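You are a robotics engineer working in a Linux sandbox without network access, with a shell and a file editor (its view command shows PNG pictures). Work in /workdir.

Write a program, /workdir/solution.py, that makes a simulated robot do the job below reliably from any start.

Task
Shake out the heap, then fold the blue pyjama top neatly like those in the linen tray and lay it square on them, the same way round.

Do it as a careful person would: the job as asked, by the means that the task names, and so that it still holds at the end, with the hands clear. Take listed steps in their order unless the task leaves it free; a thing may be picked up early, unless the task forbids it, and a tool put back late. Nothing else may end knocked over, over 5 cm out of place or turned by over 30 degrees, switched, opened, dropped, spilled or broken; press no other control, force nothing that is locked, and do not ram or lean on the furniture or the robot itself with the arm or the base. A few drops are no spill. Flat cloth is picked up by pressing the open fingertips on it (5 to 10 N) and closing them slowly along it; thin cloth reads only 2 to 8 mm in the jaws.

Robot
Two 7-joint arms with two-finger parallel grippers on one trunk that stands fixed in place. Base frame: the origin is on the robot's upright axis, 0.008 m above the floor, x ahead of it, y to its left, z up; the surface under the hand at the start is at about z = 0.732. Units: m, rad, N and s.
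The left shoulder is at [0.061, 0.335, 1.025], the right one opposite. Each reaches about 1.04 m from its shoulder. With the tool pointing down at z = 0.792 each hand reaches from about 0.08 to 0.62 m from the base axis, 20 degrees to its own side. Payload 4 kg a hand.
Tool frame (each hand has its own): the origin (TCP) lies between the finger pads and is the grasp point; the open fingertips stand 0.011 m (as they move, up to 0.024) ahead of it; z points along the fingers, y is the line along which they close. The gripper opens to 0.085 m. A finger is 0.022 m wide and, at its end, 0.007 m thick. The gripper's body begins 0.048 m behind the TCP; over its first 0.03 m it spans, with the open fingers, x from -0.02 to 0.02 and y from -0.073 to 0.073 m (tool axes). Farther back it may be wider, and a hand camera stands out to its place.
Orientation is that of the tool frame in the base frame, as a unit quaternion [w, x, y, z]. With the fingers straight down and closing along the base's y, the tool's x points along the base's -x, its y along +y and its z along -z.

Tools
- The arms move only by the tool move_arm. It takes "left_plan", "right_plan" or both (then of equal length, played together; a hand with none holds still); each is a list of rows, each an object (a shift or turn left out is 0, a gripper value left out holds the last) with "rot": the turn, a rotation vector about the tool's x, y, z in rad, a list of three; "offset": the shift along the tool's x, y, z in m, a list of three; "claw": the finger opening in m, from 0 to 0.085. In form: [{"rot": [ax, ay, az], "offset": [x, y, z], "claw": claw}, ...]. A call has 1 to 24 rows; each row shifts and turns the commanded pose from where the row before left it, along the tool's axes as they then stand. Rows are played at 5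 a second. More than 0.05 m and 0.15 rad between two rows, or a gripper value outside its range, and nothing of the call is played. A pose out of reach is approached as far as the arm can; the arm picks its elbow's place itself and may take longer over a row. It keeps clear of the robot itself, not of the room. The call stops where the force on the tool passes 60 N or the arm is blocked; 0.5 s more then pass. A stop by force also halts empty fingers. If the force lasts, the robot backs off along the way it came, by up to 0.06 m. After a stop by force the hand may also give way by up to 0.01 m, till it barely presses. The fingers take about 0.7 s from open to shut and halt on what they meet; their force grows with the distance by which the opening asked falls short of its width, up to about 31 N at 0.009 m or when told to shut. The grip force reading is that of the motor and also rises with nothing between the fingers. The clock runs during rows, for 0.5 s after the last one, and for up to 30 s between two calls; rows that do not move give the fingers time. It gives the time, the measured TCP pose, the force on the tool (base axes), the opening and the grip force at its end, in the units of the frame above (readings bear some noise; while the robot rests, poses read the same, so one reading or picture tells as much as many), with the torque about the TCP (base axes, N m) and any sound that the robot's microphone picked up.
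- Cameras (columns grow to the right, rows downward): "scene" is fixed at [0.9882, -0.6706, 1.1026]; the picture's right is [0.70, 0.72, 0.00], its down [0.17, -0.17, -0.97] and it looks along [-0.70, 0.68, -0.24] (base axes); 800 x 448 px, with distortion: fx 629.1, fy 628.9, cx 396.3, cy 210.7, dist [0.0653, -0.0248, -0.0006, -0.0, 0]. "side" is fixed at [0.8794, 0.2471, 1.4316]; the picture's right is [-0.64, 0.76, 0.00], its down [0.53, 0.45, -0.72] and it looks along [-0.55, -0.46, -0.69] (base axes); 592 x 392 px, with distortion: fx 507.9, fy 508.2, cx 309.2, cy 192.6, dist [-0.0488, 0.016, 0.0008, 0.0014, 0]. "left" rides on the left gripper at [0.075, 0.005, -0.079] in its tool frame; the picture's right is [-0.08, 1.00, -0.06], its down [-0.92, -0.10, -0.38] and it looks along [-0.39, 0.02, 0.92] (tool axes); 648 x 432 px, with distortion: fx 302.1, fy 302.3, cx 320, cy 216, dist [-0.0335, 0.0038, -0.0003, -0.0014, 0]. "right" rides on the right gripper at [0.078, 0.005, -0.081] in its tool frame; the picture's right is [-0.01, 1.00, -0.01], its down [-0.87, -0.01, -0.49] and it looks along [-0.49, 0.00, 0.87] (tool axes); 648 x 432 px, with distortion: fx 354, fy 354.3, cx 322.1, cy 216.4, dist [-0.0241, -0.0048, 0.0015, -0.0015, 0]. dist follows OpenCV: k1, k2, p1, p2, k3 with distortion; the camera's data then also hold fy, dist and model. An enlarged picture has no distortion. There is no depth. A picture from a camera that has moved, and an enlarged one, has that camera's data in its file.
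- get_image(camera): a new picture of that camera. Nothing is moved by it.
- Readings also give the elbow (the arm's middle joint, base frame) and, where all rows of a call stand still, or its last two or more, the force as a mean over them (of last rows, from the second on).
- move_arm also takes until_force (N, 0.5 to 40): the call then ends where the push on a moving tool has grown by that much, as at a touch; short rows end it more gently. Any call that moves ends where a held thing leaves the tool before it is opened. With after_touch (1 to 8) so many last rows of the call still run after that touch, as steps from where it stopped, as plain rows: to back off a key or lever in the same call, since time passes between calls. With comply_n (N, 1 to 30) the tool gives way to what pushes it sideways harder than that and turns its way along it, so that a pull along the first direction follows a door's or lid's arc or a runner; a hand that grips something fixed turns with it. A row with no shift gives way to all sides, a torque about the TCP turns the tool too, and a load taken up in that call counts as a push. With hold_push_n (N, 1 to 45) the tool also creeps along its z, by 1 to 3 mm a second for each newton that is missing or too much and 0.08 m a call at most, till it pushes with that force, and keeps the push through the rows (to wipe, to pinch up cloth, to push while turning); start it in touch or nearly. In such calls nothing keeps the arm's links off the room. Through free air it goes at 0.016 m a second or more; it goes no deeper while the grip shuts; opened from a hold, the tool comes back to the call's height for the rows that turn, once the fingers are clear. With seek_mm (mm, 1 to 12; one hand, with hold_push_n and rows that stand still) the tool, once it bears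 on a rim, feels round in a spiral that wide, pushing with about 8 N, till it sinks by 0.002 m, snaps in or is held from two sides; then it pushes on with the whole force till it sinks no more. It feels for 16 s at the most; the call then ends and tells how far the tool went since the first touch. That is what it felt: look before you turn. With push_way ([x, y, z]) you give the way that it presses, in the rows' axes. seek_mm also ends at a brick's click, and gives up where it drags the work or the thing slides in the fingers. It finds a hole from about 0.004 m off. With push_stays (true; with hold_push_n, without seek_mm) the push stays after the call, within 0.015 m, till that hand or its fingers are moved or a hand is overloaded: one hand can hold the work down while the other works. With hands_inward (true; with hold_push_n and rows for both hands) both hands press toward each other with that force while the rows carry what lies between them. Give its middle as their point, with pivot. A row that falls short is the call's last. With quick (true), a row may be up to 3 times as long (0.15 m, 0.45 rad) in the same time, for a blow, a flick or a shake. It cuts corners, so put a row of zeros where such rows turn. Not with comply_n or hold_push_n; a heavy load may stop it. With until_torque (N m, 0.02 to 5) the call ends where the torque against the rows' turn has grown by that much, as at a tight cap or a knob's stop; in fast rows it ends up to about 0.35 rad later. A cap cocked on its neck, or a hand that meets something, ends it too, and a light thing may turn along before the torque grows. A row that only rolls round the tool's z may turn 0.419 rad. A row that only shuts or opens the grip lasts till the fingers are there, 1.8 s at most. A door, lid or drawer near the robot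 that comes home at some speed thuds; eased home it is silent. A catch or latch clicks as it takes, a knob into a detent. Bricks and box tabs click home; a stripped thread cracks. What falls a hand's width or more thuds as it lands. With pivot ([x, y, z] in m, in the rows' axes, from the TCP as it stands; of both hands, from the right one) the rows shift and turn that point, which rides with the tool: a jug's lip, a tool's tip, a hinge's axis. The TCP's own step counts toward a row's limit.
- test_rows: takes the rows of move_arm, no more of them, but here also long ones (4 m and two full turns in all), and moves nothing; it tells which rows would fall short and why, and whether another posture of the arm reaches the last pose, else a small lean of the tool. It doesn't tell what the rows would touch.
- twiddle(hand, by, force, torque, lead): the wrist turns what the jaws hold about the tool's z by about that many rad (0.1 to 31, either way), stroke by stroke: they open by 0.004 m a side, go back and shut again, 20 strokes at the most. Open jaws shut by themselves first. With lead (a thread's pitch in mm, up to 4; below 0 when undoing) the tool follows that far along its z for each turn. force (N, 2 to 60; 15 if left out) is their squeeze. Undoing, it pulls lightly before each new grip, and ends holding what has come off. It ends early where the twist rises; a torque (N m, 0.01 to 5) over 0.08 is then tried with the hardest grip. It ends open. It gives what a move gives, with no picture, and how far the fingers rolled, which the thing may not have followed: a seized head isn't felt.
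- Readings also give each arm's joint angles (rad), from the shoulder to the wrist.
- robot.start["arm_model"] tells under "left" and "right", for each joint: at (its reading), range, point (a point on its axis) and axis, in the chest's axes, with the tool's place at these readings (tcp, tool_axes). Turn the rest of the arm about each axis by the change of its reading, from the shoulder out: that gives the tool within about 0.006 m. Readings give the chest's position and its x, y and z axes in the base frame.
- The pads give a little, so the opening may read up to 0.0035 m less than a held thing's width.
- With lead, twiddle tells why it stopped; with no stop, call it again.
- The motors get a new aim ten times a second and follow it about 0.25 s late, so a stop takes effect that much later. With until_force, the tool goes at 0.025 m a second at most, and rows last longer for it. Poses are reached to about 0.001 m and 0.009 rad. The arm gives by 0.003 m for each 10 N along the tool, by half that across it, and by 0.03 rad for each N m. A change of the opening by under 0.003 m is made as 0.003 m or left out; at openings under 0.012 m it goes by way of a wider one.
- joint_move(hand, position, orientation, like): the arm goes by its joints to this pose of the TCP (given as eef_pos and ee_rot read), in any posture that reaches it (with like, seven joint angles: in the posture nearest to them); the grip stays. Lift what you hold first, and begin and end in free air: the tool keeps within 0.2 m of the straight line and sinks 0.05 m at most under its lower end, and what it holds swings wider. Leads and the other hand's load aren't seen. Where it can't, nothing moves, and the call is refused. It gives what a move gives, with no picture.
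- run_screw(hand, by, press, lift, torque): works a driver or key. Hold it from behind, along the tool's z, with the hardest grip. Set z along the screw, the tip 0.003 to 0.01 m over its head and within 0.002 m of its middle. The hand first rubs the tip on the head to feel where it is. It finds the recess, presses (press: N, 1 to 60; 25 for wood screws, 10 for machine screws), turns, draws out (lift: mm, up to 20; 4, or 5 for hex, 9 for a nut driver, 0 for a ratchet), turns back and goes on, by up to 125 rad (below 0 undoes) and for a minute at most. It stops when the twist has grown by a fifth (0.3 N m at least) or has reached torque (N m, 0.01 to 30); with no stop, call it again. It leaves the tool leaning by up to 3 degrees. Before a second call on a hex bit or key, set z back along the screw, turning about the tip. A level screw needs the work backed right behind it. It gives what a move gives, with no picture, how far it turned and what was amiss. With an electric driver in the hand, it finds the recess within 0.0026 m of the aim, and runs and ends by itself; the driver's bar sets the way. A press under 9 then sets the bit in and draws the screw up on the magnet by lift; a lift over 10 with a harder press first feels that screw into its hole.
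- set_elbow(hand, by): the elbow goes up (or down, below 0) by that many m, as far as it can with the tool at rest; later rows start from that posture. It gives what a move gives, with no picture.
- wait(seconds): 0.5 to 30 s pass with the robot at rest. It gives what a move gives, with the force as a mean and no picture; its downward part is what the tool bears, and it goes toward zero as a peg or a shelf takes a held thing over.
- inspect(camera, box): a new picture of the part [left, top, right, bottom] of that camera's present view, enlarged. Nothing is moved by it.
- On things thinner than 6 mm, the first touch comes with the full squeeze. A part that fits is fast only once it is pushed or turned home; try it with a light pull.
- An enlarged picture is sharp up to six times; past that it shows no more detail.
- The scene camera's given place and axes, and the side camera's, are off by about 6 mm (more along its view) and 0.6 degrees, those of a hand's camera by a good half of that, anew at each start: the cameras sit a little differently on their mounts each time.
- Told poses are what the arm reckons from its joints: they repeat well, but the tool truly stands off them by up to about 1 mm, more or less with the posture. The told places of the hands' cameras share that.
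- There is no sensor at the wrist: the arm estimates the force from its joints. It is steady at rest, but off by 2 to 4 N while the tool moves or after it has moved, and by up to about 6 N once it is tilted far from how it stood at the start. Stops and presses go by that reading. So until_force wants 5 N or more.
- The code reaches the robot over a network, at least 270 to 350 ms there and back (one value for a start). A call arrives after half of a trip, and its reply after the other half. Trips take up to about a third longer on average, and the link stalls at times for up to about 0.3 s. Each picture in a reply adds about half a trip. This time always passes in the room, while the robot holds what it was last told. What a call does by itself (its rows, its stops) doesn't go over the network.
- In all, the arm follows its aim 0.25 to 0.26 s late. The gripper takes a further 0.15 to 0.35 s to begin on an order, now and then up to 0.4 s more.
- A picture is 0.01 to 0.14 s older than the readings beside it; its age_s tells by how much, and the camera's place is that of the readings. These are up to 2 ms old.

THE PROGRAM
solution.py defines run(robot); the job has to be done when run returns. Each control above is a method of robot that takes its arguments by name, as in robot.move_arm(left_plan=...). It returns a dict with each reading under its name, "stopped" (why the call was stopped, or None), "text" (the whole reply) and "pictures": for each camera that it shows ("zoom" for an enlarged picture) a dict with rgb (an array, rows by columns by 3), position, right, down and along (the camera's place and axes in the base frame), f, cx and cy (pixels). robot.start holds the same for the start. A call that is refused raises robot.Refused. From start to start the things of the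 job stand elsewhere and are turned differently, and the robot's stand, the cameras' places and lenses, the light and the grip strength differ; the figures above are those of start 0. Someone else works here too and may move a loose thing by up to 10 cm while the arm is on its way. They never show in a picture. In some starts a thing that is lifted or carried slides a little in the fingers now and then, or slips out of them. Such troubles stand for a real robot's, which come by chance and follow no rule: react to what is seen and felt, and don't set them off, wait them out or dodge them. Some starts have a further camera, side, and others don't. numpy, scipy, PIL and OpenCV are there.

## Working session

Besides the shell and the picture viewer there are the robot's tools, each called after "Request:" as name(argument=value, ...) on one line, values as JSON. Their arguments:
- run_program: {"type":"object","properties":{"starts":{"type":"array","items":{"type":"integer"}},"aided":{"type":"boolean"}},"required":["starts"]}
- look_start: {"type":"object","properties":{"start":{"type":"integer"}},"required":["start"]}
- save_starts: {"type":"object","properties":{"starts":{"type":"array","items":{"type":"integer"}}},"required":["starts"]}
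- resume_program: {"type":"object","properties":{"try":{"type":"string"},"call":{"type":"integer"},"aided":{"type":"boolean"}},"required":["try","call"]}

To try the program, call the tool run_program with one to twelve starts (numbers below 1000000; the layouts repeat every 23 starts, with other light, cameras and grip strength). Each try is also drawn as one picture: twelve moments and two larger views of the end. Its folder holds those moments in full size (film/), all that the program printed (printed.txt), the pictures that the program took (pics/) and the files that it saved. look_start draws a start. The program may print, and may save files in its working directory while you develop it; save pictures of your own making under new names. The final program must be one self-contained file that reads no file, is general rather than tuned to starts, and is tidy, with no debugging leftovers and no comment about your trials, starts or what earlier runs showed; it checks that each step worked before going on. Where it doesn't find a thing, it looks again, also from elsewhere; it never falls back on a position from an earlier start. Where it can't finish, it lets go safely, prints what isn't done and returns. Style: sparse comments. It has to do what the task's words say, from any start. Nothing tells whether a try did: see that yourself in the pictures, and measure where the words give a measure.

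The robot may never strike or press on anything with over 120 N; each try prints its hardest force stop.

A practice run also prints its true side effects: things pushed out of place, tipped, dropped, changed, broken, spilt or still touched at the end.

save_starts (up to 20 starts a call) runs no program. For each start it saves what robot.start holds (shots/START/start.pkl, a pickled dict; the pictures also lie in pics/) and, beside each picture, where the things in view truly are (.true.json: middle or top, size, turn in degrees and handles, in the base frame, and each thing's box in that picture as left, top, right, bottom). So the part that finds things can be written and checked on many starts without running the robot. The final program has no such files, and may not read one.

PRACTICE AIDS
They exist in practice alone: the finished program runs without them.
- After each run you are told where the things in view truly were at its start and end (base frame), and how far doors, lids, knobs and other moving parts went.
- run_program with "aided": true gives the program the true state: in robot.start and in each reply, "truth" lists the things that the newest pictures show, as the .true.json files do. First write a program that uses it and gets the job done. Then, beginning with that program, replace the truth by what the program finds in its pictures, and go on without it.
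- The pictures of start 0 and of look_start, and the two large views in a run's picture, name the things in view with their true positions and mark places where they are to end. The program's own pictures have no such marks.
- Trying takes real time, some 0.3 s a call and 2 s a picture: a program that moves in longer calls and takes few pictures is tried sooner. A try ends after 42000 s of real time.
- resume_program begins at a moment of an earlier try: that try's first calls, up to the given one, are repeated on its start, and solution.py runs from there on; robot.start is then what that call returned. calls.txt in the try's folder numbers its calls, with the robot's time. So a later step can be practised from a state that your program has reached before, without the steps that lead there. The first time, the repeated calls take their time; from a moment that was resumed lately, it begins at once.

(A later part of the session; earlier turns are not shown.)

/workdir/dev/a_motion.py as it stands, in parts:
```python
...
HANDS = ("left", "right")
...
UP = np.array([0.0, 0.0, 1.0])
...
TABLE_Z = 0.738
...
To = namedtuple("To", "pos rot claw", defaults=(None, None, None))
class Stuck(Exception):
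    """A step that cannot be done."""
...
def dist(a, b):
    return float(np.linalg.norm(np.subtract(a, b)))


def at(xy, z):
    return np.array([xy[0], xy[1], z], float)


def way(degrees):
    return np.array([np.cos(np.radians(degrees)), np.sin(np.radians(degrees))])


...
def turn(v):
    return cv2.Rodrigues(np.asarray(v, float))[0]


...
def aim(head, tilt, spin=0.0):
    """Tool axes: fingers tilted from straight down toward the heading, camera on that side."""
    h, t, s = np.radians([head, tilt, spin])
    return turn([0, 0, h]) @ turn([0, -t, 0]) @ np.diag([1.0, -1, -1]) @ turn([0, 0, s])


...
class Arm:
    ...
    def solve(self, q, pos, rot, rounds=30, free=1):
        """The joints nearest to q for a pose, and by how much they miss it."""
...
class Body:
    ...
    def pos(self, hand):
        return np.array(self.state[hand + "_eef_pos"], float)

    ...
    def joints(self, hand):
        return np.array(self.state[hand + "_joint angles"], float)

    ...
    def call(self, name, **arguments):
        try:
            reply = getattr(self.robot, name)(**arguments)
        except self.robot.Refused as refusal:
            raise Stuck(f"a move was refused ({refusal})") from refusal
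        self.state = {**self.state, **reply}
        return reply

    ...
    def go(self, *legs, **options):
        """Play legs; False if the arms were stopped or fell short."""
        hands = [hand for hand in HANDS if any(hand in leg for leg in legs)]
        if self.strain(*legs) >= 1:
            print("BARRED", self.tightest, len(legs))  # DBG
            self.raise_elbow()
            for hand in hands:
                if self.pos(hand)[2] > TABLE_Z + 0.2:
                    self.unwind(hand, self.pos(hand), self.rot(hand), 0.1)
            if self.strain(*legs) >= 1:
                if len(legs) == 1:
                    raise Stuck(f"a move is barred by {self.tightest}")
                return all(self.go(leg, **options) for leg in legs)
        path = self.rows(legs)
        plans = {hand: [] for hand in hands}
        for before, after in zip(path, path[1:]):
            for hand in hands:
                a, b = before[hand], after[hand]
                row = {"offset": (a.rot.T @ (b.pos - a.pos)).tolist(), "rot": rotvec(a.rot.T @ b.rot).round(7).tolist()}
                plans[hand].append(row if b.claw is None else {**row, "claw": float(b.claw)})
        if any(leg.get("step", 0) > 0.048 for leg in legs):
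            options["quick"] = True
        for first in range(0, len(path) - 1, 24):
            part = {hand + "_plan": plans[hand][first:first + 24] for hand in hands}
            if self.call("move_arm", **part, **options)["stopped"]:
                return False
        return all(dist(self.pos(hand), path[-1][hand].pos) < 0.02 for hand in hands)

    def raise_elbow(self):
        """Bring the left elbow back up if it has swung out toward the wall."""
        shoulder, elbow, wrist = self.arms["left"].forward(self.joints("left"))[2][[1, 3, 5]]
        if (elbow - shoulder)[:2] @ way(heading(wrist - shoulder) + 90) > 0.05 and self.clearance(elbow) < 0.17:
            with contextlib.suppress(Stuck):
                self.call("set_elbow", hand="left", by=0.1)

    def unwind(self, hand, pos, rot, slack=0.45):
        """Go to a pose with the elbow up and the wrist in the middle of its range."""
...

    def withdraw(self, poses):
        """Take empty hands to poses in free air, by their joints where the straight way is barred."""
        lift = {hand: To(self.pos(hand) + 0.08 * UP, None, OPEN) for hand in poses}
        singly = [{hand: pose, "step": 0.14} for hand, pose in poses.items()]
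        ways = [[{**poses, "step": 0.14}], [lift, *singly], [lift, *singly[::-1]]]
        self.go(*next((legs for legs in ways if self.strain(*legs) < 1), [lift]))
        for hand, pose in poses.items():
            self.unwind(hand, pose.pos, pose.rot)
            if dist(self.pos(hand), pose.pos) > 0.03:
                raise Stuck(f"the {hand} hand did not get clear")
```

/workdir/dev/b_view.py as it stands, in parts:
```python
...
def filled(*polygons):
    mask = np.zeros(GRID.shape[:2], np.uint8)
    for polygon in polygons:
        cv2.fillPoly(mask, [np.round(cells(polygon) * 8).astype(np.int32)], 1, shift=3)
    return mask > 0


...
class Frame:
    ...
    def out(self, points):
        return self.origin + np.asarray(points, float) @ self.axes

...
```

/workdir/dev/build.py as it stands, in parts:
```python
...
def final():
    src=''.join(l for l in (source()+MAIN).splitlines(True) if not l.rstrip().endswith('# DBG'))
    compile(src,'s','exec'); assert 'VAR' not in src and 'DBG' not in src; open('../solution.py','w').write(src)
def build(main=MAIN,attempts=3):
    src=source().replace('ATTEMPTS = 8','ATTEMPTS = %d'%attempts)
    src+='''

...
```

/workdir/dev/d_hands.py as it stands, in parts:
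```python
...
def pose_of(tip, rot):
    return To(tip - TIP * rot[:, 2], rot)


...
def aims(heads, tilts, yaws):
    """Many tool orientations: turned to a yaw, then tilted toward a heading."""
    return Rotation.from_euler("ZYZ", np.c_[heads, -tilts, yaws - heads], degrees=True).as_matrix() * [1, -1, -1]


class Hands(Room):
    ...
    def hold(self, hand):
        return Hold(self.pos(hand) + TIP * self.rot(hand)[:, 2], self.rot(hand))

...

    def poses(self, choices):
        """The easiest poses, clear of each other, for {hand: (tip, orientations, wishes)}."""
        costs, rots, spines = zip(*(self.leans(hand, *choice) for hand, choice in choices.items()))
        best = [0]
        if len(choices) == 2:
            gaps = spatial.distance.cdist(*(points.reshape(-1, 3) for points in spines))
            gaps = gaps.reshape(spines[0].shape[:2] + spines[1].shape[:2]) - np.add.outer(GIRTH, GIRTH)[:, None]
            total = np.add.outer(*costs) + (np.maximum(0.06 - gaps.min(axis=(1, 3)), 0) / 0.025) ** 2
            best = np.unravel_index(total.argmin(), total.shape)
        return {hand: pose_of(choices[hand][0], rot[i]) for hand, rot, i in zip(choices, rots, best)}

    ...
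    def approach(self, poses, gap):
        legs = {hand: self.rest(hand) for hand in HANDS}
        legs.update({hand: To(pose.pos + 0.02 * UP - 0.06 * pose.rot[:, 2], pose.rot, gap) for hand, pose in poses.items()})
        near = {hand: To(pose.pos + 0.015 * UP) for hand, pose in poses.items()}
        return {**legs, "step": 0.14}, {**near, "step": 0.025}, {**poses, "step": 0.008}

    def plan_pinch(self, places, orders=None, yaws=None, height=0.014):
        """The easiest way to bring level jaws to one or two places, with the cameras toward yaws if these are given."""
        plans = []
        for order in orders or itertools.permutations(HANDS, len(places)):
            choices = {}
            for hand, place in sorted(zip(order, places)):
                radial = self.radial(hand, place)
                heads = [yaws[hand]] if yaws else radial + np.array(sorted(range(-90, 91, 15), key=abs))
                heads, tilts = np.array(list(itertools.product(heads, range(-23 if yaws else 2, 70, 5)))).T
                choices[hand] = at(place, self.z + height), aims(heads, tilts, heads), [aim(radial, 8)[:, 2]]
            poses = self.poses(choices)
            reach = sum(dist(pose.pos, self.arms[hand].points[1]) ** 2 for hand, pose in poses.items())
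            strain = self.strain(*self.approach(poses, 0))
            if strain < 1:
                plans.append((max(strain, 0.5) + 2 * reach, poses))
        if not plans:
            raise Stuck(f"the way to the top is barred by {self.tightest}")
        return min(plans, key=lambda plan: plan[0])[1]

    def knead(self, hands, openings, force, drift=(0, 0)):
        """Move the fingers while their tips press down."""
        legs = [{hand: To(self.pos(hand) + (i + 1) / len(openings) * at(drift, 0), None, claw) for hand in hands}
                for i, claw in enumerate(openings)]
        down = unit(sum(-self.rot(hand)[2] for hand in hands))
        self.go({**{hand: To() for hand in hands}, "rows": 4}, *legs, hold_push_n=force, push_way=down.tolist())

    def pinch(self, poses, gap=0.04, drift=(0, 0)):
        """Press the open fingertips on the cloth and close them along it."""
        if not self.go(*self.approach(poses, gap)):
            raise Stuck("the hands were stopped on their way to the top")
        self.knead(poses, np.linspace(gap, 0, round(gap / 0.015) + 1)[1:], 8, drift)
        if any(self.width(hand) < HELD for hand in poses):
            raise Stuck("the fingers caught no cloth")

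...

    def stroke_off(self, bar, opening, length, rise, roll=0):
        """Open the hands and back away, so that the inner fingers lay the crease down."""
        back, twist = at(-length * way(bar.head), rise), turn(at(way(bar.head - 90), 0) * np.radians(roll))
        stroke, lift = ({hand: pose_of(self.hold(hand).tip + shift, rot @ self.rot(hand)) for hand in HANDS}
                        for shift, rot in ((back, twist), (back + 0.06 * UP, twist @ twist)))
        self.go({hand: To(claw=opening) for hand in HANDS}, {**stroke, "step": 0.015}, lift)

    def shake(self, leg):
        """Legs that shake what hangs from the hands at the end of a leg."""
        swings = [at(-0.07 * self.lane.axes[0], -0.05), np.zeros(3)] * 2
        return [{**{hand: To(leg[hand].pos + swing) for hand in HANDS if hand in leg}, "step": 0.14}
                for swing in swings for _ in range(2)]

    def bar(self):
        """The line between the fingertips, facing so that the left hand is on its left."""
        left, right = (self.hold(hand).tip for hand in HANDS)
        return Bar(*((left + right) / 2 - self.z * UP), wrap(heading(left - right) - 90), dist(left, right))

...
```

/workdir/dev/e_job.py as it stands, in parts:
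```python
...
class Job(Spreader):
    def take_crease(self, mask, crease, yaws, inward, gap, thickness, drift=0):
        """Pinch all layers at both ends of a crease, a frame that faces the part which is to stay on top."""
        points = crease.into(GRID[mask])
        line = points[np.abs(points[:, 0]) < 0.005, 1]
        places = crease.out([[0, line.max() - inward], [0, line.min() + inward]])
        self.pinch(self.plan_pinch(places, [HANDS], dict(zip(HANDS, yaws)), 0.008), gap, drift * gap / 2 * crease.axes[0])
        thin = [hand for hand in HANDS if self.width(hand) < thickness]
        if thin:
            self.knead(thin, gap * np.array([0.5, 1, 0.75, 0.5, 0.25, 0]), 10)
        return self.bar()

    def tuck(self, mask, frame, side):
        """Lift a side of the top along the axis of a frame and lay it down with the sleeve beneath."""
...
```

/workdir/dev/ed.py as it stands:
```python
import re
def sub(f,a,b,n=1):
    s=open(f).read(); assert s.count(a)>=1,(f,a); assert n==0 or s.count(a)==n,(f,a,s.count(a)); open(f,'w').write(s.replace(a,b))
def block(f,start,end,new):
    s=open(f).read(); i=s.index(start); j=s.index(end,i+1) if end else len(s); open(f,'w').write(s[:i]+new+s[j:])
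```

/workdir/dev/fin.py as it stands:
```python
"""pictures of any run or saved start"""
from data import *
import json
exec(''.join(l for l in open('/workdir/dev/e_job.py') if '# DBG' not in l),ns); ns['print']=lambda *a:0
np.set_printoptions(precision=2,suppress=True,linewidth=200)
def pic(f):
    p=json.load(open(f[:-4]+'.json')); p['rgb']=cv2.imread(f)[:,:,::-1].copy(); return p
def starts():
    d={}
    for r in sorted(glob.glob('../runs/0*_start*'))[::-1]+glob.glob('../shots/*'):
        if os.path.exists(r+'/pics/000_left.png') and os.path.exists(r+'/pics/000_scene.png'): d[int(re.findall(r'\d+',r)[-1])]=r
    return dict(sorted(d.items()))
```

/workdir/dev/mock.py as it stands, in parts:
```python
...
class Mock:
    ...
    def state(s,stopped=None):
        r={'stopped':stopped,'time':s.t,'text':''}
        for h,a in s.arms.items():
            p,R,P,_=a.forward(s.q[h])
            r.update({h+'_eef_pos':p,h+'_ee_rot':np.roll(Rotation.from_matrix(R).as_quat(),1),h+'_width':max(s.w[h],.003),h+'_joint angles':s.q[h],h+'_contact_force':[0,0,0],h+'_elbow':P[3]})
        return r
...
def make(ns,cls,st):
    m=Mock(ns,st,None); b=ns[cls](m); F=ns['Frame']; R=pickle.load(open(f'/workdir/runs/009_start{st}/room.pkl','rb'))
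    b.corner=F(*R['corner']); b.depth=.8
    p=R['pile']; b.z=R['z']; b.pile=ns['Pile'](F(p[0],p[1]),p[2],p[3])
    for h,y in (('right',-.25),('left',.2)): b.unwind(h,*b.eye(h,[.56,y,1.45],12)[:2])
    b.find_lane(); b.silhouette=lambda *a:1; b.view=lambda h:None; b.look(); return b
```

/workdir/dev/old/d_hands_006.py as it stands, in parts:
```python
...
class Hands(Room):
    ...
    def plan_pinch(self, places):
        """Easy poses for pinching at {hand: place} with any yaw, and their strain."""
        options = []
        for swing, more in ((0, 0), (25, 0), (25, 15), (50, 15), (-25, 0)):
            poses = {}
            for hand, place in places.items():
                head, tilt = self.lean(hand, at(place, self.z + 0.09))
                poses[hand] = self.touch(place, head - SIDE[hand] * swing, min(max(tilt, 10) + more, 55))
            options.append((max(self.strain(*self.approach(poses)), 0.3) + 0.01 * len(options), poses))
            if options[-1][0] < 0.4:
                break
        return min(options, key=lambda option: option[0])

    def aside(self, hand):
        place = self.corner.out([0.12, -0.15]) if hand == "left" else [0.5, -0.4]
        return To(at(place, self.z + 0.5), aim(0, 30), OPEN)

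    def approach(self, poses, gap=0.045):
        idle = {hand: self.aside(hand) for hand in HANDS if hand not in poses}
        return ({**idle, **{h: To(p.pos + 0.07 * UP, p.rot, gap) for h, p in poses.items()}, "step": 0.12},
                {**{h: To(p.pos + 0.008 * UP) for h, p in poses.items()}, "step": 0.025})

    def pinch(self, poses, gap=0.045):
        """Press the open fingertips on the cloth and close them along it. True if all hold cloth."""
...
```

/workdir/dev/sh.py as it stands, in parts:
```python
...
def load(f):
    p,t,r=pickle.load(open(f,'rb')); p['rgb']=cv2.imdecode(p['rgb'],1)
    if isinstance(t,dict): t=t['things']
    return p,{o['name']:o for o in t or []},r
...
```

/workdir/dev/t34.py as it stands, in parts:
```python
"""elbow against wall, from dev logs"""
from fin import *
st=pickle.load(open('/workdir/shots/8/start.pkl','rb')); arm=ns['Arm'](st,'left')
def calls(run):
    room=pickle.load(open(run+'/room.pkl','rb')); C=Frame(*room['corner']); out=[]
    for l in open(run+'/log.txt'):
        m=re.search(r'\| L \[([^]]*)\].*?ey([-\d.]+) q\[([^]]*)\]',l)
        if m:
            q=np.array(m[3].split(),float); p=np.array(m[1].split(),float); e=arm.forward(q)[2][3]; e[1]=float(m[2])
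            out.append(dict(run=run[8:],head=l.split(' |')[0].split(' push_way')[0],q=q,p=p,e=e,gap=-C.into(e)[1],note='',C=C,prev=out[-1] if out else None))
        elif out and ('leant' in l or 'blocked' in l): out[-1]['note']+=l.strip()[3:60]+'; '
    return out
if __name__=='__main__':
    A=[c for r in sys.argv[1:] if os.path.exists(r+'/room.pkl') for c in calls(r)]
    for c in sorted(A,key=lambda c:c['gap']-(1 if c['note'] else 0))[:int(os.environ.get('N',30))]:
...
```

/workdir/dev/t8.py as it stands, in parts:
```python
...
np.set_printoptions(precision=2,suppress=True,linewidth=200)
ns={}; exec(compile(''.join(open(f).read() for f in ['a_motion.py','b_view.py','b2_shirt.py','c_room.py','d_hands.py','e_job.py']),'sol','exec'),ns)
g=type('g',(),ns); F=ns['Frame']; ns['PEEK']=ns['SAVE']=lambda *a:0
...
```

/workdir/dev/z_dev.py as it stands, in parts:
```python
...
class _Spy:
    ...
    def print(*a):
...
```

Request:
run_program(starts=[57,2085,2020,2067,59,33,52,124,77,2042,63,2077], aided=true)

```text
start 57: the program ran to its end; ended at 500 s after 167 calls; force stops 0; side effects: none; picture: runs/046_start57/film.png
truly, at the start (base frame, m): blue pyjama top middle [0.636, -0.103, 0.768], its own corners (two of the hem, then the upper outer ends) [[0.636, -0.046, 0.736], [0.65, -0.088, 0.736], [0.647, -0.184, 0.736], [0.546, -0.061, 0.736]], the middle of its top edge [0.663, -0.158, 0.752], 20% lying open; folded green pyjama top middle [0.575, -0.434, 0.771], turned -76.0 degrees; folded pink pyjama top middle [0.577, -0.439, 0.75], turned -79.0 degrees; linen tray middle [0.575, -0.439, 0.74], turned -77.0 degrees
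truly, at the end (base frame, m): blue pyjama top middle [0.619, -0.78, 0.764], its own corners (two of the hem, then the upper outer ends) [[0.592, -0.72, 0.738], [0.62, -0.736, 0.736], [0.658, -0.835, 0.736], [0.511, -0.778, 0.736]], the middle of its top edge [0.681, -0.826, 0.746], 20% lying open
real 897

start 2085: the program ran to its end; ended at 485 s after 162 calls; force stops 0; side effects: none; picture: runs/046_start2085/film.png
truly, at the start (base frame, m): blue pyjama top middle [0.667, -0.034, 0.773], its own corners (two of the hem, then the upper outer ends) [[0.732, -0.039, 0.745], [0.651, -0.033, 0.745], [0.583, 0.032, 0.744], [0.712, -0.122, 0.744]], the middle of its top edge [0.566, -0.027, 0.748], 22% lying open; folded green pyjama top middle [0.637, -0.364, 0.779], turned -91.0 degrees; folded pink pyjama top middle [0.636, -0.376, 0.758], turned -93.0 degrees; linen tray middle [0.636, -0.369, 0.749], turned -92.0 degrees; wash tub middle [0.799, 0.296, 0.788], turned -67.0 degrees
truly, at the end (base frame, m): blue pyjama top middle [0.627, -0.784, 0.776], its own corners (two of the hem, then the upper outer ends) [[0.671, -0.726, 0.745], [0.611, -0.739, 0.745], [0.6, -0.771, 0.744], [0.629, -0.822, 0.744]], the middle of its top edge [0.539, -0.816, 0.746], 20% lying open
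real 991

start 2020: the program ran to its end; ended at 503 s after 165 calls; force stops 0; side effects: none; picture: runs/046_start2020/film.png
truly, at the start (base frame, m): blue pyjama top middle [0.607, -0.072, 0.768], its own corners (two of the hem, then the upper outer ends) [[0.545, -0.07, 0.741], [0.579, -0.08, 0.741], [0.688, -0.146, 0.741], [0.506, -0.07, 0.74]], the middle of its top edge [0.676, -0.07, 0.743], 20% lying open
truly, at the end (base frame, m): blue pyjama top middle [0.61, -0.78, 0.772], its own corners (two of the hem, then the upper outer ends) [[0.563, -0.83, 0.741], [0.581, -0.798, 0.746], [0.68, -0.781, 0.741], [0.518, -0.773, 0.741]], the middle of its top edge [0.618, -0.725, 0.741], 16% lying open
real 934

start 2067: the program ran to its end; ended at 487 s after 161 calls; force stops 0; side effects: none; picture: runs/046_start2067/film.png
truly, at the start (base frame, m): blue pyjama top middle [0.603, 0.006, 0.775], its own corners (two of the hem, then the upper outer ends) [[0.55, -0.045, 0.74], [0.571, 0.005, 0.762], [0.656, -0.004, 0.74], [0.566, 0.065, 0.74]], the middle of its top edge [0.61, 0.033, 0.74], 17% lying open; wash tub middle [0.755, 0.36, 0.784], turned -77.0 degrees; folded green pyjama top middle [0.616, -0.398, 0.775], turned -80.0 degrees; folded pink pyjama top middle [0.619, -0.404, 0.754], turned -83.0 degrees
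truly, at the end (base frame, m): blue pyjama top middle [0.624, -0.784, 0.773], its own corners (two of the hem, then the upper outer ends) [[0.583, -0.779, 0.74], [0.663, -0.778, 0.74], [0.639, -0.787, 0.763], [0.591, -0.768, 0.761]], the middle of its top edge [0.643, -0.75, 0.751], 14% lying open
real 927

start 59: the program ran to its end; ended at 498 s after 160 calls; force stops 0; side effects: none; picture: runs/046_start59/film.png
truly, at the start (base frame, m): blue pyjama top middle [0.652, 0.081, 0.765], its own corners (two of the hem, then the upper outer ends) [[0.706, 0.095, 0.745], [0.689, 0.119, 0.732], [0.573, 0.104, 0.732], [0.718, 0.125, 0.732]], the middle of its top edge [0.675, 0.059, 0.735], 16% lying open; wash tub middle [0.766, 0.39, 0.776], turned -84.0 degrees; folded green pyjama top middle [0.705, -0.36, 0.767], turned -105.0 degrees
truly, at the end (base frame, m): blue pyjama top middle [0.609, -0.803, 0.759], its own corners (two of the hem, then the upper outer ends) [[0.664, -0.778, 0.746], [0.666, -0.802, 0.732], [0.558, -0.775, 0.732], [0.687, -0.762, 0.732]], the middle of its top edge [0.6, -0.823, 0.746], 18% lying open
real 954

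start 33: the program ran to its end; ended at 496 s after 162 calls; force stops 0; side effects: none; picture: runs/046_start33/film.png
truly, at the start (base frame, m): blue pyjama top middle [0.609, -0.024, 0.777], its own corners (two of the hem, then the upper outer ends) [[0.57, -0.015, 0.748], [0.643, -0.002, 0.748], [0.679, -0.015, 0.751], [0.59, 0.066, 0.748]], the middle of its top edge [0.692, -0.022, 0.765], 20% lying open; folded green pyjama top middle [0.696, -0.407, 0.783], turned -85.0 degrees; folded pink pyjama top middle [0.695, -0.415, 0.762], turned -88.0 degrees; linen tray middle [0.695, -0.412, 0.752], turned -86.0 degrees; wash tub middle [0.755, 0.329, 0.792], turned -98.0 degrees
truly, at the end (base frame, m): blue pyjama top middle [0.622, -0.784, 0.782], its own corners (two of the hem, then the upper outer ends) [[0.644, -0.776, 0.748], [0.654, -0.771, 0.782], [0.664, -0.777, 0.758], [0.619, -0.72, 0.748]], the middle of its top edge [0.699, -0.776, 0.778], 13% lying open
real 941

start 52: the program ran to its end; ended at 506 s after 167 calls; force stops 0; side effects: none; picture: runs/046_start52/film.png
truly, at the start (base frame, m): blue pyjama top middle [0.644, -0.067, 0.757], its own corners (two of the hem, then the upper outer ends) [[0.588, -0.1, 0.732], [0.65, -0.102, 0.732], [0.727, -0.142, 0.741], [0.62, -0.011, 0.732]], the middle of its top edge [0.748, -0.123, 0.736], 19% lying open; wash tub middle [0.786, 0.307, 0.776], turned -88.0 degrees; folded green pyjama top middle [0.664, -0.447, 0.767], turned -93.0 degrees; folded pink pyjama top middle [0.662, -0.458, 0.746], turned -96.0 degrees; linen tray middle [0.663, -0.452, 0.736], turned -94.0 degrees
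truly, at the end (base frame, m): blue pyjama top middle [0.623, -0.785, 0.766], its own corners (two of the hem, then the upper outer ends) [[0.55, -0.882, 0.732], [0.593, -0.789, 0.767], [0.679, -0.828, 0.732], [0.598, -0.765, 0.732]], the middle of its top edge [0.713, -0.797, 0.743], 16% lying open
real 963

start 124: the program ran to its end; ended at 487 s after 168 calls; force stops 0; side effects: none; picture: runs/046_start124/film.png
truly, at the start (base frame, m): blue pyjama top middle [0.631, -0.132, 0.771], its own corners (two of the hem, then the upper outer ends) [[0.7, -0.181, 0.74], [0.673, -0.129, 0.739], [0.619, -0.02, 0.739], [0.614, -0.217, 0.739]], the middle of its top edge [0.621, -0.182, 0.74], 22% lying open; folded green pyjama top middle [0.584, -0.491, 0.774], turned -68.0 degrees; folded pink pyjama top middle [0.585, -0.503, 0.753], turned -71.0 degrees; linen tray middle [0.584, -0.496, 0.743], turned -69.0 degrees
truly, at the end (base frame, m): blue pyjama top middle [0.605, -0.79, 0.769], its own corners (two of the hem, then the upper outer ends) [[0.678, -0.828, 0.74], [0.612, -0.71, 0.739], [0.639, -0.75, 0.739], [0.6, -0.841, 0.739]], the middle of its top edge [0.603, -0.84, 0.744], 18% lying open
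real 895

start 77: the program ran to its end; ended at 528 s after 170 calls; force stops 0; side effects: none; picture: runs/046_start77/film.png
truly, at the start (base frame, m): blue pyjama top middle [0.607, -0.061, 0.758], its own corners (two of the hem, then the upper outer ends) [[0.616, 0.003, 0.732], [0.6, -0.072, 0.756], [0.555, 0.029, 0.732], [0.681, -0.171, 0.732]], the middle of its top edge [0.513, -0.033, 0.732], 21% lying open; folded green pyjama top middle [0.563, -0.381, 0.767], turned -101.0 degrees; folded pink pyjama top middle [0.559, -0.395, 0.746], turned -103.0 degrees; linen tray middle [0.561, -0.385, 0.736], turned -102.0 degrees; wash tub middle [0.806, 0.237, 0.776], turned -106.0 degrees
truly, at the end (base frame, m): blue pyjama top middle [0.629, -0.791, 0.764], its own corners (two of the hem, then the upper outer ends) [[0.649, -0.735, 0.732], [0.65, -0.822, 0.749], [0.584, -0.759, 0.732], [0.694, -0.743, 0.732]], the middle of its top edge [0.529, -0.834, 0.739], 17% lying open
real 1011

start 2042: the program ran to its end; ended at 626 s after 226 calls; force stops 0; side effects: none; picture: runs/046_start2042/film.png
truly, at the start (base frame, m): blue pyjama top middle [0.657, -0.081, 0.776], its own corners (two of the hem, then the upper outer ends) [[0.627, -0.108, 0.747], [0.666, -0.096, 0.786], [0.693, -0.189, 0.747], [0.599, -0.009, 0.747]], the middle of its top edge [0.733, -0.116, 0.751], 19% lying open; folded green pyjama top middle [0.632, -0.445, 0.782], turned -112.0 degrees; folded pink pyjama top middle [0.627, -0.45, 0.761], turned -115.0 degrees; linen tray middle [0.629, -0.449, 0.751], turned -114.0 degrees
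truly, at the end (base frame, m): blue pyjama top middle [0.628, -0.77, 0.774], its own corners (two of the hem, then the upper outer ends) [[0.576, -0.793, 0.748], [0.672, -0.788, 0.747], [0.659, -0.699, 0.747], [0.538, -0.783, 0.747]], the middle of its top edge [0.591, -0.748, 0.747], 17% lying open
real 1054

start 63: the program ran to its end; ended at 519 s after 169 calls; force stops 0; side effects: none; picture: runs/046_start63/film.png
truly, at the start (base frame, m): blue pyjama top middle [0.661, -0.082, 0.769], its own corners (two of the hem, then the upper outer ends) [[0.672, -0.04, 0.736], [0.687, -0.091, 0.736], [0.66, -0.199, 0.736], [0.607, -0.038, 0.736]], the middle of its top edge [0.658, -0.112, 0.791], 18% lying open; folded green pyjama top middle [0.647, -0.482, 0.771], turned -96.0 degrees; folded pink pyjama top middle [0.645, -0.491, 0.75], turned -99.0 degrees; linen tray middle [0.645, -0.486, 0.74], turned -98.0 degrees
truly, at the end (base frame, m): blue pyjama top middle [0.593, -0.779, 0.768], its own corners (two of the hem, then the upper outer ends) [[0.608, -0.791, 0.736], [0.559, -0.837, 0.736], [0.645, -0.809, 0.751], [0.535, -0.745, 0.736]], the middle of its top edge [0.622, -0.836, 0.777], 17% lying open
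real 909

start 2077: the program ran to its end; ended at 496 s after 164 calls; force stops 0; side effects: none; picture: runs/046_start2077/film.png
truly, at the start (base frame, m): blue pyjama top middle [0.603, -0.003, 0.78], its own corners (two of the hem, then the upper outer ends) [[0.588, 0.056, 0.749], [0.609, 0.018, 0.75], [0.638, -0.035, 0.749], [0.489, -0.003, 0.749]], the middle of its top edge [0.64, -0.055, 0.767], 20% lying open; folded green pyjama top middle [0.645, -0.317, 0.784], turned -78.0 degrees; folded pink pyjama top middle [0.648, -0.322, 0.763], turned -80.0 degrees; linen tray middle [0.645, -0.323, 0.754], turned -79.0 degrees
truly, at the end (base frame, m): blue pyjama top middle [0.598, -0.796, 0.777], its own corners (two of the hem, then the upper outer ends) [[0.594, -0.709, 0.756], [0.573, -0.727, 0.75], [0.548, -0.782, 0.749], [0.505, -0.76, 0.749]], the middle of its top edge [0.648, -0.838, 0.75], 17% lying open
real 833
```

```bash
cd /workdir/dev; cat ../runs/046_*/log.txt | grep -E '!!|BARRED|STUCK|Trace' | sed -E 's/[-0-9.]+/N/g' | cut -c1-130 | sort | uniq -c | sort -rn | head; N=12 python3 t34.py ../runs/046_* | cut -c1-190; for r in ../runs/046_*; do awk -v r=${r##*start} '/STEP/{s=$3} /BARRED|STUCK/{print r,s,$0}' $r/log.txt; done | cut -c1-120; grep -h -B1 set_elbow ../runs/046_start57/log.txt | sed -E 's/\| R.*//' | cut -c1-170; grep '>> tub' ../runs/046_start2042/log.txt
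```

```text
     23       !! left hand out of reach, approached as far as the arm can: row N
     13       !! stopped in row N (left hand): the force on the tool changed by as much as was asked; the commanded pose now lies on the r
      9    >> BARRED the other arm N
      5    >> BARRED the wall at the elbow N
      4    >> STUCK the way to the top is barred by the other arm
      4    >> STUCK a move is barred by the other arm
      1       !! stopped in row N (right hand): the force on the tool changed by as much as was asked; the commanded pose now lies on the 
0.095 046_start2042 #72  move_arm =11 =11 quick=True [ 0.5  -0.09  0.78] [0.64 0.16 1.27] [0.25 0.36 1.4 ] [ 0.6  0.9 -0.3  1.3  0.3  0.8 -0.2] [-0.1  0.5 -1.   0.8  0.6  1.5  1.8] 
0.099 046_start2020 #70  move_arm =3 =3 quick=True [0.56 0.03 1.14] [0.44 0.19 1.3 ] [0.04 0.36 1.44] [ 0.7  0.4  0.3  1.1 -0.1  1.3 -0.2] [ 0.9 -0.1  0.3  1.3  0.3  1.5 -0.6] 
0.099 046_start2020 #78  move_arm =4 =4 quick=True [0.76 0.19 0.88] [0.44 0.19 1.31] [0.04 0.36 1.44] [ 0.3  1.   0.3  0.8 -0.3  1.2  0.2] [ 0.9 -0.1  0.3  1.2  0.3  1.5 -0.6] 
0.099 046_start2020 #80  move_arm =1 =1 quick=True [0.42 0.19 1.37] [0.44 0.19 1.31] [0.04 0.36 1.44] [ 0.9 -0.   0.3  1.   0.3  1.7 -0.5] [ 0.9 -0.1  0.3  1.2  0.3  1.5 -0.6] 
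0.105 046_start2042 #81  move_arm =11 =11 quick=True [ 0.49 -0.13  0.78] [0.64 0.16 1.27] [0.26 0.35 1.4 ] [ 0.7  0.9 -0.2  1.4  0.2  0.7 -0.1] [-0.1  0.5 -0.8  0.8  0.5  1.5  1.9] 
0.107 046_start2042 #170  move_arm =24 =24 until_force=5 [0.64 0.18 1.27] [0.64 0.24 1.27] [0.22 0.35 1.41] [ 0.1  0.4 -0.4  0.8  0.2  1.4  1.3] [-0.1  0.4 -0.4  0.8  0.1  1.4  1.4] 
0.107 046_start2042 #171  move_arm =7 =7 until_force=5 [0.64 0.24 1.27] [0.64 0.26 1.27] [0.22 0.35 1.41] [-0.1  0.4 -0.4  0.8  0.1  1.4  1.4] [-0.1  0.4 -0.4  0.8  0.1  1.4  1.4] 
0.108 046_start2067 #76  move_arm =1 =1 quick=True [0.41 0.17 1.37] [0.43 0.17 1.31] [0.04 0.36 1.44] [ 1.  -0.   0.3  0.9  0.4  1.8 -0.6] [ 0.9 -0.1  0.3  1.2  0.4  1.5 -0.6] 
0.108 046_start2067 #67  move_arm =3 =3 quick=True [0.56 0.03 1.14] [0.43 0.17 1.31] [0.04 0.36 1.44] [ 0.8  0.4  0.3  1.1 -0.1  1.3 -0.1] [ 1.  -0.1  0.3  1.2  0.4  1.6 -0.6] 
0.108 046_start2067 #74  move_arm =4 =4 quick=True [0.75 0.2  0.88] [0.43 0.17 1.31] [0.04 0.36 1.44] [ 0.3  1.   0.3  0.7 -0.3  1.3  0.1] [ 1.  -0.1  0.3  1.2  0.4  1.6 -0.6] 
0.108 046_start2067 #156  move_arm =3 =3 quick=True [0.71 0.2  0.9 ] [0.54 0.32 1.18] [0.05 0.36 1.44] [ 0.9  0.8  0.8  1.8 -0.3 -0.  -0.5] [ 1.  -0.1  0.8  1.7  0.1  0.9 -0.1] 
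0.108 046_start2020 #49  joint_move hand= [0.44 0.19 1.31] [0.44 0.19 1.31] [0.02 0.35 1.44] [-1.3 -0.4 -1.   1.2 -0.5  1.6  0.1] [ 0.5 -0.1 -0.1  1.2  0.3  1.5 -0.5] 
124 tuckl    >> BARRED the other arm 3
2020 tuckl    >> STUCK the way to the top is barred by the other arm
2042 side2    >> BARRED the wall at the elbow 7
2067 tuckl    >> STUCK the way to the top is barred by the other arm
2077 tuckl    >> BARRED the other arm 3
2077 tuckl    >> BARRED the other arm 1
2077 tuckl    >> STUCK a move is barred by the other arm
2085 tuckl    >> STUCK the way to the top is barred by the other arm
33 tuckl    >> BARRED the other arm 3
33 tuckl    >> BARRED the other arm 1
33 tuckl    >> STUCK a move is barred by the other arm
57 side    >> BARRED the wall at the elbow 7
57 side2    >> BARRED the wall at the elbow 7
59 tuckl    >> STUCK the way to the top is barred by the other arm
63 across    >> BARRED the wall at the elbow 7
63 tuckl    >> BARRED the other arm 3
63 tuckl    >> BARRED the other arm 1
63 tuckl    >> STUCK a move is barred by the other arm
77 side2    >> BARRED the wall at the elbow 7
77 tuckl    >> BARRED the other arm 3
77 tuckl    >> BARRED the other arm 1
77 tuckl    >> STUCK a move is barred by the other arm
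#51 [588s] t=138.1 move_arm left_plan=11 right_plan=11 quick=True | L [0.645 0.157 1.257] F[ 3.7 -1.7 -1.7] w3.1 ey0.33 q[ 0.   0.6 -0.8  0.6  0.5  1.7  1.9] 
#52 [589s] t=139.7 set_elbow hand=left by=0.1 | L [0.646 0.157 1.257] F[ 2.4 -1.2 -2.4] w3.1 ey0.32 q[ 0.1  0.6 -0.6  0.6  0.4  1.6  2. ]
--
   >> BARRED the wall at the elbow 7
#54 [594s] t=145.4 set_elbow hand=left by=0.1 | L [0.642 0.15  1.256] F[ 2.1  0.1 -2.7] w3.1 ey0.32 q[ 0.1  0.4 -0.3  0.8  0.2  1.4  2. ]
   >> tub [0.816 0.223] 11.5 [0.249 0.317]
   >> tub [1.007 0.184] -2.5 [0.221 0.308]
   >> tub [1.007 0.184] -3.0 [0.22  0.308]
   >> tub [0.727 0.203] 0.0 [0.117 0.306]
   >> tub [0.753 0.21 ] 11.5 [0.125 0.313]
```

```bash
cd /workdir/dev; g(){ awk '/STEP tuckl/{p=1} /STEP tuckr/{p=0} p' ../runs/046_start$1/log.txt | sed -E 's/ F\[[^]]*\]//g; s/\[[0-9]+s\] t=[0-9.]+//; s/_plan//g; s/ +/ /g' | cut -c1-215; }; g 2077; g 33; g 57 | head -8; g 2085; for r in ../runs/046_*; do awk '/STEP/{s=$3} /out of reach/{print s,$NF,p} {p=$5" "$6}' $r/log.txt; done | sort | uniq -c
```

```text
 >> STEP tuckl
#71 move_arm left=4 right=4 quick=True | L [0.433 0.242 1.313] w85.3 ey0.35 q[ 0.6 -0.1 0.2 1.2 0.2 1.6 -0.4] | R [ 0.464 -0.044 1.295] w85.3 ey-0.24 q[ 1.1 0.2 0.4 0.9 0.2 1.6 -0.7]
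#72 move_arm left=10 right=10 quick=True | L [0.773 0.234 0.781] w45.2 ey0.25 q[ 0.2 1.1 0.2 0.9 -0.2 0.9 -0.1] | R [0.437 0.199 0.78 ] w45.2 ey-0.01 q[ 1.2 1. 0.3 1.2 -0.1 0.9 -0.9]
#73 move_arm left=1 right=1 | L [0.773 0.234 0.78 ] w4.8 ey0.25 q[ 0.2 1.1 0.2 0.9 -0.2 0.9 -0.1] | R [0.437 0.199 0.78 ] w4.8 ey-0.01 q[ 1.2 1. 0.3 1.2 -0.1 0.9 -0.9]
#74 move_arm left=9 right=9 | L [0.787 0.116 0.924] w4.8 ey0.19 q[ 0.4 1. 0.3 0.8 -0.2 1.1 -0.4] | R [0.442 0.078 0.926] w4.8 ey-0.14 q[ 1.1 0.6 0.3 1.6 -0. 0.8 -0.8]
#75 move_arm left=12 right=12 | L [0.778 0.241 0.787] w4.8 ey0.30 q[ 0.1 1.1 0.1 1. -0.4 0.9 0. ] | R [0.433 0.203 0.787] w4.8 ey0.02 q[ 1.2 1.1 0.3 0.9 0. 1.2 -1. ]
 >> BARRED the other arm 3
#76 move_arm left=1 right=1 | L [0.778 0.24 0.788] w19.6 ey0.30 q[ 0.1 1.1 0.1 1. -0.4 0.9 0. ] | R [0.432 0.203 0.787] w19.6 ey0.02 q[ 1.2 1.1 0.3 0.9 0. 1.2 -1. ]
#77 move_arm left=4 right=4 | L [0.772 0.289 0.795] w19.6 ey0.28 q[ 0.1 1.1 0.2 1. -0.3 0.9 -0. ] | R [0.428 0.251 0.795] w19.6 ey0.01 q[ 1.2 1.1 0.3 0.9 -0. 1.1 -1. ]
 >> BARRED the other arm 1
 >> STUCK a move is barred by the other arm
#78 move_arm left=4 right=4 | L [0.764 0.29 0.864] w34.8 ey0.29 q[ 0.1 1. 0.2 1. -0.2 1. -0. ] | R [0.419 0.253 0.864] w34.8 ey0.00 q[ 1.2 1. 0.3 0.8 -0. 1.2 -1. ]
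 >> STEP tuckl
#73 move_arm left=4 right=4 quick=True | L [0.429 0.18 1.318] w84.8 ey0.34 q[ 0.7 -0. 0.1 1.1 0.3 1.6 -0.5] | R [ 0.459 -0.098 1.296] w84.8 ey-0.32 q[ 0.6 0.1 -0.2 1.2 0.4 1.5 -0.8]
#74 move_arm left=10 right=10 quick=True | L [0.767 0.166 0.778] w44.9 ey0.21 q[ 0.3 1.1 0.2 0.9 -0.2 1. -0.2] | R [0.431 0.145 0.78 ] w44.9 ey-0.08 q[ 0.9 0.9 -0.2 1.4 0.5 0.8 -1.3]
#75 move_arm left=1 right=1 | L [0.767 0.166 0.778] w4.0 ey0.21 q[ 0.3 1.1 0.2 0.9 -0.2 1. -0.2] | R [0.432 0.146 0.78 ] w3.6 ey-0.08 q[ 0.9 0.9 -0.2 1.4 0.5 0.8 -1.3]
#76 move_arm left=9 right=9 | L [0.776 0.051 0.921] w4.0 ey0.17 q[ 0.5 1. 0.2 0.7 -0.1 1.1 -0.4] | R [0.434 0.028 0.922] w3.6 ey-0.21 q[ 0.6 0.5 -0.3 1.6 0.4 0.9 -1.1]
#77 move_arm left=12 right=12 | L [0.773 0.17 0.787] w4.0 ey0.27 q[ 0.2 1.1 0.1 1. -0.3 0.9 -0.1] | R [0.427 0.149 0.786] w3.6 ey-0.04 q[ 1. 1. -0.2 1.1 0.5 1.1 -1.3]
 >> BARRED the other arm 3
#78 move_arm left=1 right=1 | L [0.773 0.17 0.787] w20.0 ey0.27 q[ 0.2 1.1 0.1 1. -0.3 0.9 -0.1] | R [0.427 0.15 0.787] w19.6 ey-0.04 q[ 1. 1. -0.2 1.1 0.5 1.1 -1.3]
#79 move_arm left=4 right=4 | L [0.771 0.219 0.794] w20.0 ey0.25 q[ 0.2 1.1 0.2 0.9 -0.2 0.9 -0.1] | R [0.424 0.198 0.794] w19.6 ey-0.05 q[ 0.9 1. -0.3 1.1 0.5 1. -1.3]
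 >> BARRED the other arm 1
 >> STUCK a move is barred by the other arm
#80 move_arm left=4 right=4 | L [0.762 0.22 0.863] w35.2 ey0.25 q[ 0.2 1. 0.2 0.9 -0.2 1.1 -0.1] | R [0.416 0.199 0.863] w34.8 ey-0.07 q[ 0.9 0.9 -0.3 1.1 0.5 1.1 -1.2]
 >> STEP tuckl
#78 move_arm left=4 right=4 quick=True | L [0.459 0.196 1.304] w85.3 ey0.34 q[ 0.6 -0. 0.1 1.2 0.2 1.5 -0.4] | R [ 0.442 -0.087 1.28 ] w85.3 ey-0.31 q[ 0.7 0.1 -0.2 1.1 0.4 1.5 -0.8]
#79 move_arm left=10 right=10 quick=True | L [0.79 0.146 0.766] w45.3 ey0.22 q[ 0.3 1.1 0.1 0.9 -0.1 0.8 -0.2] | R [0.452 0.163 0.768] w45.3 ey-0.05 q[ 1. 1. -0.1 1.3 0.5 0.8 -1.4]
#80 move_arm left=1 right=1 | L [0.79 0.146 0.766] w4.7 ey0.22 q[ 0.3 1.1 0.1 0.9 -0.1 0.8 -0.2] | R [0.452 0.163 0.767] w4.7 ey-0.05 q[ 1. 1. -0.1 1.3 0.5 0.8 -1.4]
#81 move_arm left=9 right=9 | L [0.786 0.028 0.91 ] w4.7 ey0.16 q[ 0.5 1. 0.2 0.8 -0. 0.9 -0.4] | R [0.439 0.043 0.91 ] w4.7 ey-0.19 q[ 0.8 0.5 -0.2 1.7 0.5 0.7 -1.3]
#82 move_arm left=12 right=12 | L [0.793 0.15 0.773] w4.7 ey0.28 q[ 0.2 1.1 -0. 0.9 -0.2 0.8 -0. ] | R [0.447 0.167 0.773] w4.7 ey-0.01 q[ 1. 1.1 -0.1 1. 0.5 1.2 -1.4]
#83 move_arm left=7 right=7 | L [0.795 0.195 0.841] w19.5 ey0.22 q[ 0.3 1.1 0.2 0.8 0. 1. -0.2] | R [0.45 0.213 0.841] w19.5 ey-0.07 q[ 0.9 0.9 -0.2 1.3 0.5 0.8 -1.4]
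#84 move_arm left=5 right=5 quick=True | L [0.461 0.192 1.305] w85.3 ey0.33 q[ 0.7 0. 0.2 1.1 0.2 1.6 -0.4] | R [ 0.441 -0.086 1.282] w84.9 ey-0.31 q[ 0.7 0.1 -0.2 1.1 0.4 1.5 -0.8]
 >> STEP tuckl
#76 move_arm left=4 right=4 quick=True | L [0.435 0.188 1.309] w84.7 ey0.35 q[ 0.9 -0.1 0.3 1.2 0.3 1.6 -0.5] | R [ 0.448 -0.086 1.286] w85.3 ey-0.30 q[ 0.8 0.1 -0. 1.1 0.3 1.6 -0.7]
 >> STUCK the way to the top is barred by the other arm
#77 move_arm left=4 right=4 | L [0.414 0.188 1.375] w34.7 ey0.33 q[ 0.9 0. 0.3 0.9 0.3 1.8 -0.5] | R [ 0.428 -0.086 1.353] w35.4 ey-0.28 q[ 0.8 0.2 -0. 0.8 0.4 1.8 -0.7]
      1 across 1 hand=left by=0.1
      7 side 1 hand=left by=0.1
     14 side2 1 hand=left by=0.1
      1 spread 1 hand=left by=0.1
```

```bash
cd /workdir/dev; python3 - <<'E'
from ed import *
block('d_hands.py','''    def stroke_off(self''','''    def shake(self''','''    def stroke_off(self, bar, opening, length, rise, roll=0):
        """Open the hands and back away, so that the inner fingers lay the crease down; the nearer hand may roll aside."""
        back, nearer = at(-length * way(bar.head), rise), min(HANDS, key=lambda hand: self.pos(hand)[0])
        stroke, lift = {"step": 0.015}, {}
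        for hand in HANDS:
            tip, rot = self.hold(hand)
            twist = turn(at(way(bar.head - 90), 0) * np.radians(roll if hand == nearer else 0))
            stroke[hand] = pose_of(tip + back, twist @ rot)
            lift[hand] = pose_of(tip + back + 0.06 * UP, twist @ twist @ rot)
        self.go({hand: To(claw=opening) for hand in HANDS}, stroke, lift)

''')
sub('mock.py',"m=Mock(ns,st,None); b=ns[cls](m); F=ns['Frame']; R=pickle.load(open(f'/workdir/runs/009_start{st}/room.pkl','rb'))","m=Mock(ns,8,None); b=ns[cls](m); F=ns['Frame']; R=pickle.load(open(f'/workdir/runs/{st}/room.pkl' if isinstance(st,str) else f'/workdir/runs/009_start{st}/room.pkl','rb'))")
E
cat > t36.py <<'E'
"""feasibility map of the tucks"""
from mock import *
import glob,itertools,copy
d=sys.argv[1]; side=int(sys.argv[2])
ns={}; exec(compile(''.join(open(d+'/'+f).read() for f in ['a_motion.py','b_view.py','b2_shirt.py','c_room.py','d_hands.py','e_job.py']),'sol','exec'),ns)
g=type('g',(),ns); F=ns['Frame']; ns['print']=lambda *a:0
for r in '57 2085 2020 2067 59 33 124 77 2077'.split():
    b=make(ns,'Job','046_start'+r); b.tub=F(b.lane.out([.48,0]),b.lane.head),np.array([.25,.32]); b.look=lambda:0; q0=copy.deepcopy(b.robot.q); s0=b.state; out=''
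    for off in (.05,.08,.11):
        for x,h in ((.235,0),(.26,0),(.24,-8),(.24,8)):
            b.robot.q=copy.deepcopy(q0); b.state=s0
            fr=F(b.lane.out([x,side*(off-.078)]),b.lane.head+h)
            try: b.tuck(g.filled(fr.out(g.SLEEVES_OUT)),F(fr.out([0,.078*side]),fr.head),side); out+='.'
            except ns['Stuck'] as e: out+=('P' if 'way to' in str(e) else 'm') if 'other' in str(e) else 'w' if 'wall' in str(e) else 'r'
        out+=' '
    print('%5s'%r,out,flush=True)
E
(timeout 500 python3 t36.py old/v045 1 > /tmp/a1 &  timeout 500 python3 t36.py . 1 > /tmp/a2; wait); paste /tmp/a1 /tmp/a2
```

```text
   57 .... .... ..r. 	   57 .... .... .... 
 2085 .... ..r. rrr. 	 2085 .... .... .... 
 2020 .... .... ..r. 	 2020 .... .... .... 
 2067 .... ..r. rrr. 	 2067 .... .... .... 
   59 rrr. rPr. rr.r 	   59 .... .P.. .... 
   33 ..r. .... r.r. 	   33 .... .... .... 
  124 .... ..r. .... 	  124 .... .... .... 
   77 .... ..r. r... 	   77 .... .... .... 
 2077 r... .rrr r... 	 2077 .... .... .... 
```

```bash
cd /workdir/dev; python3 - <<'E'
from ed import *
sub('t36.py',"b.look=lambda:0; q0","b.look=lambda:0\n    if len(sys.argv)>3:\n        b.robot.q['left']=b.arms['left'].solve(b.joints('left')+[.4,0,.35,0,0,0,0],b.pos('left'),b.rot('left'))[0]; b.state=b.robot.state()\n    q0")
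E
mkdir -p old/v046; cp [a-e]*_*.py old/v046/; python3 - <<'E'
from ed import *
sub('a_motion.py','''            self.raise_elbow()
            for hand in hands:
                if self.pos(hand)[2] > TABLE_Z + 0.2:
                    self.unwind(hand, self.pos(hand), self.rot(hand), 0.1)
''','''            self.straighten(hands)
''')
sub('a_motion.py','''    def withdraw(self''','''    def straighten(self, hands):
        self.raise_elbow()
        for hand in hands:
            if self.pos(hand)[2] > TABLE_Z + 0.2:
                self.unwind(hand, self.pos(hand), self.rot(hand), 0.1)

    def withdraw(self''')
sub('d_hands.py','def poses(self, choices):','def poses(self, choices, apart=0.06):')
sub('d_hands.py','np.maximum(0.06 - gaps.min','np.maximum(apart - gaps.min')
block('d_hands.py','''        plans = []
        for order in orders or''','''    def knead(self''','''        options = []
        for order in orders or itertools.permutations(HANDS, len(places)):
            choices = {}
            for hand, place in sorted(zip(order, places)):
                radial = self.radial(hand, place)
                heads = [yaws[hand]] if yaws else radial + np.array(sorted(range(-90, 91, 15), key=abs))
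                heads, tilts = np.array(list(itertools.product(heads, range(-23 if yaws else 2, 70, 5)))).T
                choices[hand] = at(place, self.z + height), aims(heads, tilts, heads), [aim(radial, 8)[:, 2]]
            options.append(choices)
        for apart in (0.06, 0.09, 0.12):
            plans = []
            for poses in (self.poses(choices, apart) for choices in options):
                reach = sum(dist(pose.pos, self.arms[hand].points[1]) ** 2 for hand, pose in poses.items())
                strain = self.strain(*self.approach(poses, 0))
                if strain < 1:
                    plans.append((max(strain, 0.5) + 2 * reach, poses))
            if plans:
                return min(plans, key=lambda plan: plan[0])[1]
        raise Stuck(f"the way to the top is barred by {self.tightest}")

''')
sub('e_job.py','''        self.pinch(self.plan_pinch(places, [HANDS], dict(zip''','''        self.straighten(HANDS)
        self.pinch(self.plan_pinch(places, [HANDS], dict(zip''')
E
(timeout 280 python3 t36.py old/v046 1 q > /tmp/a1 &  timeout 280 python3 t36.py . 1 q > /tmp/a2; wait); (timeout 280 python3 t36.py old/v045 -1 > /tmp/a3 &  timeout 280 python3 t36.py . -1 > /tmp/a4; wait); paste /tmp/a[1-4]
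```

```text
   57 .... ...P P..P 	   57 .... .... .... 	   57 .... .... .... 	   57 .... .... .... 
 2085 PmPP PPPP PPPP 	 2085 .... .... .... 	 2085 .... .... .... 	 2085 .... .... .... 
 2020 P.PP PmPP PPPP 	 2020 .... .... .... 	 2020 .... .... .... 	 2020 .... .... .... 
 2067 PPPm PPPm PPPm 	 2067 .... .... .... 	 2067 .... .... .... 	 2067 .... .... .... 
   59 PPPm PPPP Pm.P 	   59 .... .... ...w 	   59 .r.. .r.. .... 	   59 .w.. .... .... 
   33 PmPP PPPP PPPP 	   33 .... .... .... 	   33 .... .... .... 	   33 .... .... .... 
  124 .... .... P.P. 	  124 .... .... .... 	  124 .... .... .... 	  124 .... .... .... 
   77 ...P P.PP P.PP 	   77 .... .... .... 	   77 .... .... .... 	   77 .... .... .... 
 2077 PPPP PPPP PP.P 	 2077 .... .... .... 	 2077 r... .... .... 	 2077 .... .... .... 
```

```bash
cd /workdir/dev; python3 - <<'E'
from ed import *
sub('a_motion.py','''            if self.call("move_arm", **part, **options)["stopped"]:
                return False
''','''            stopped = self.call("move_arm", **part, **options)["stopped"]
            if stopped:
                if "until_force" not in options:
                    print("A move was stopped:", stopped)
                return False
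''')
E
python3 t8.py tphbs 2>&1 | grep -v '^[0-9]' | sort | uniq -c | cut -c1-200; python3 -c "
from build import *
final()
import shutil; shutil.copy('../solution.py','old/final3.py')
build(attempts=3)"; wc -l ../solution.py
```

```text
      6    BARRED the wall at the elbow 7 ['<lambda>', 'spread_by_hem', 'lay', 'carry']
1338 ../solution.py
```

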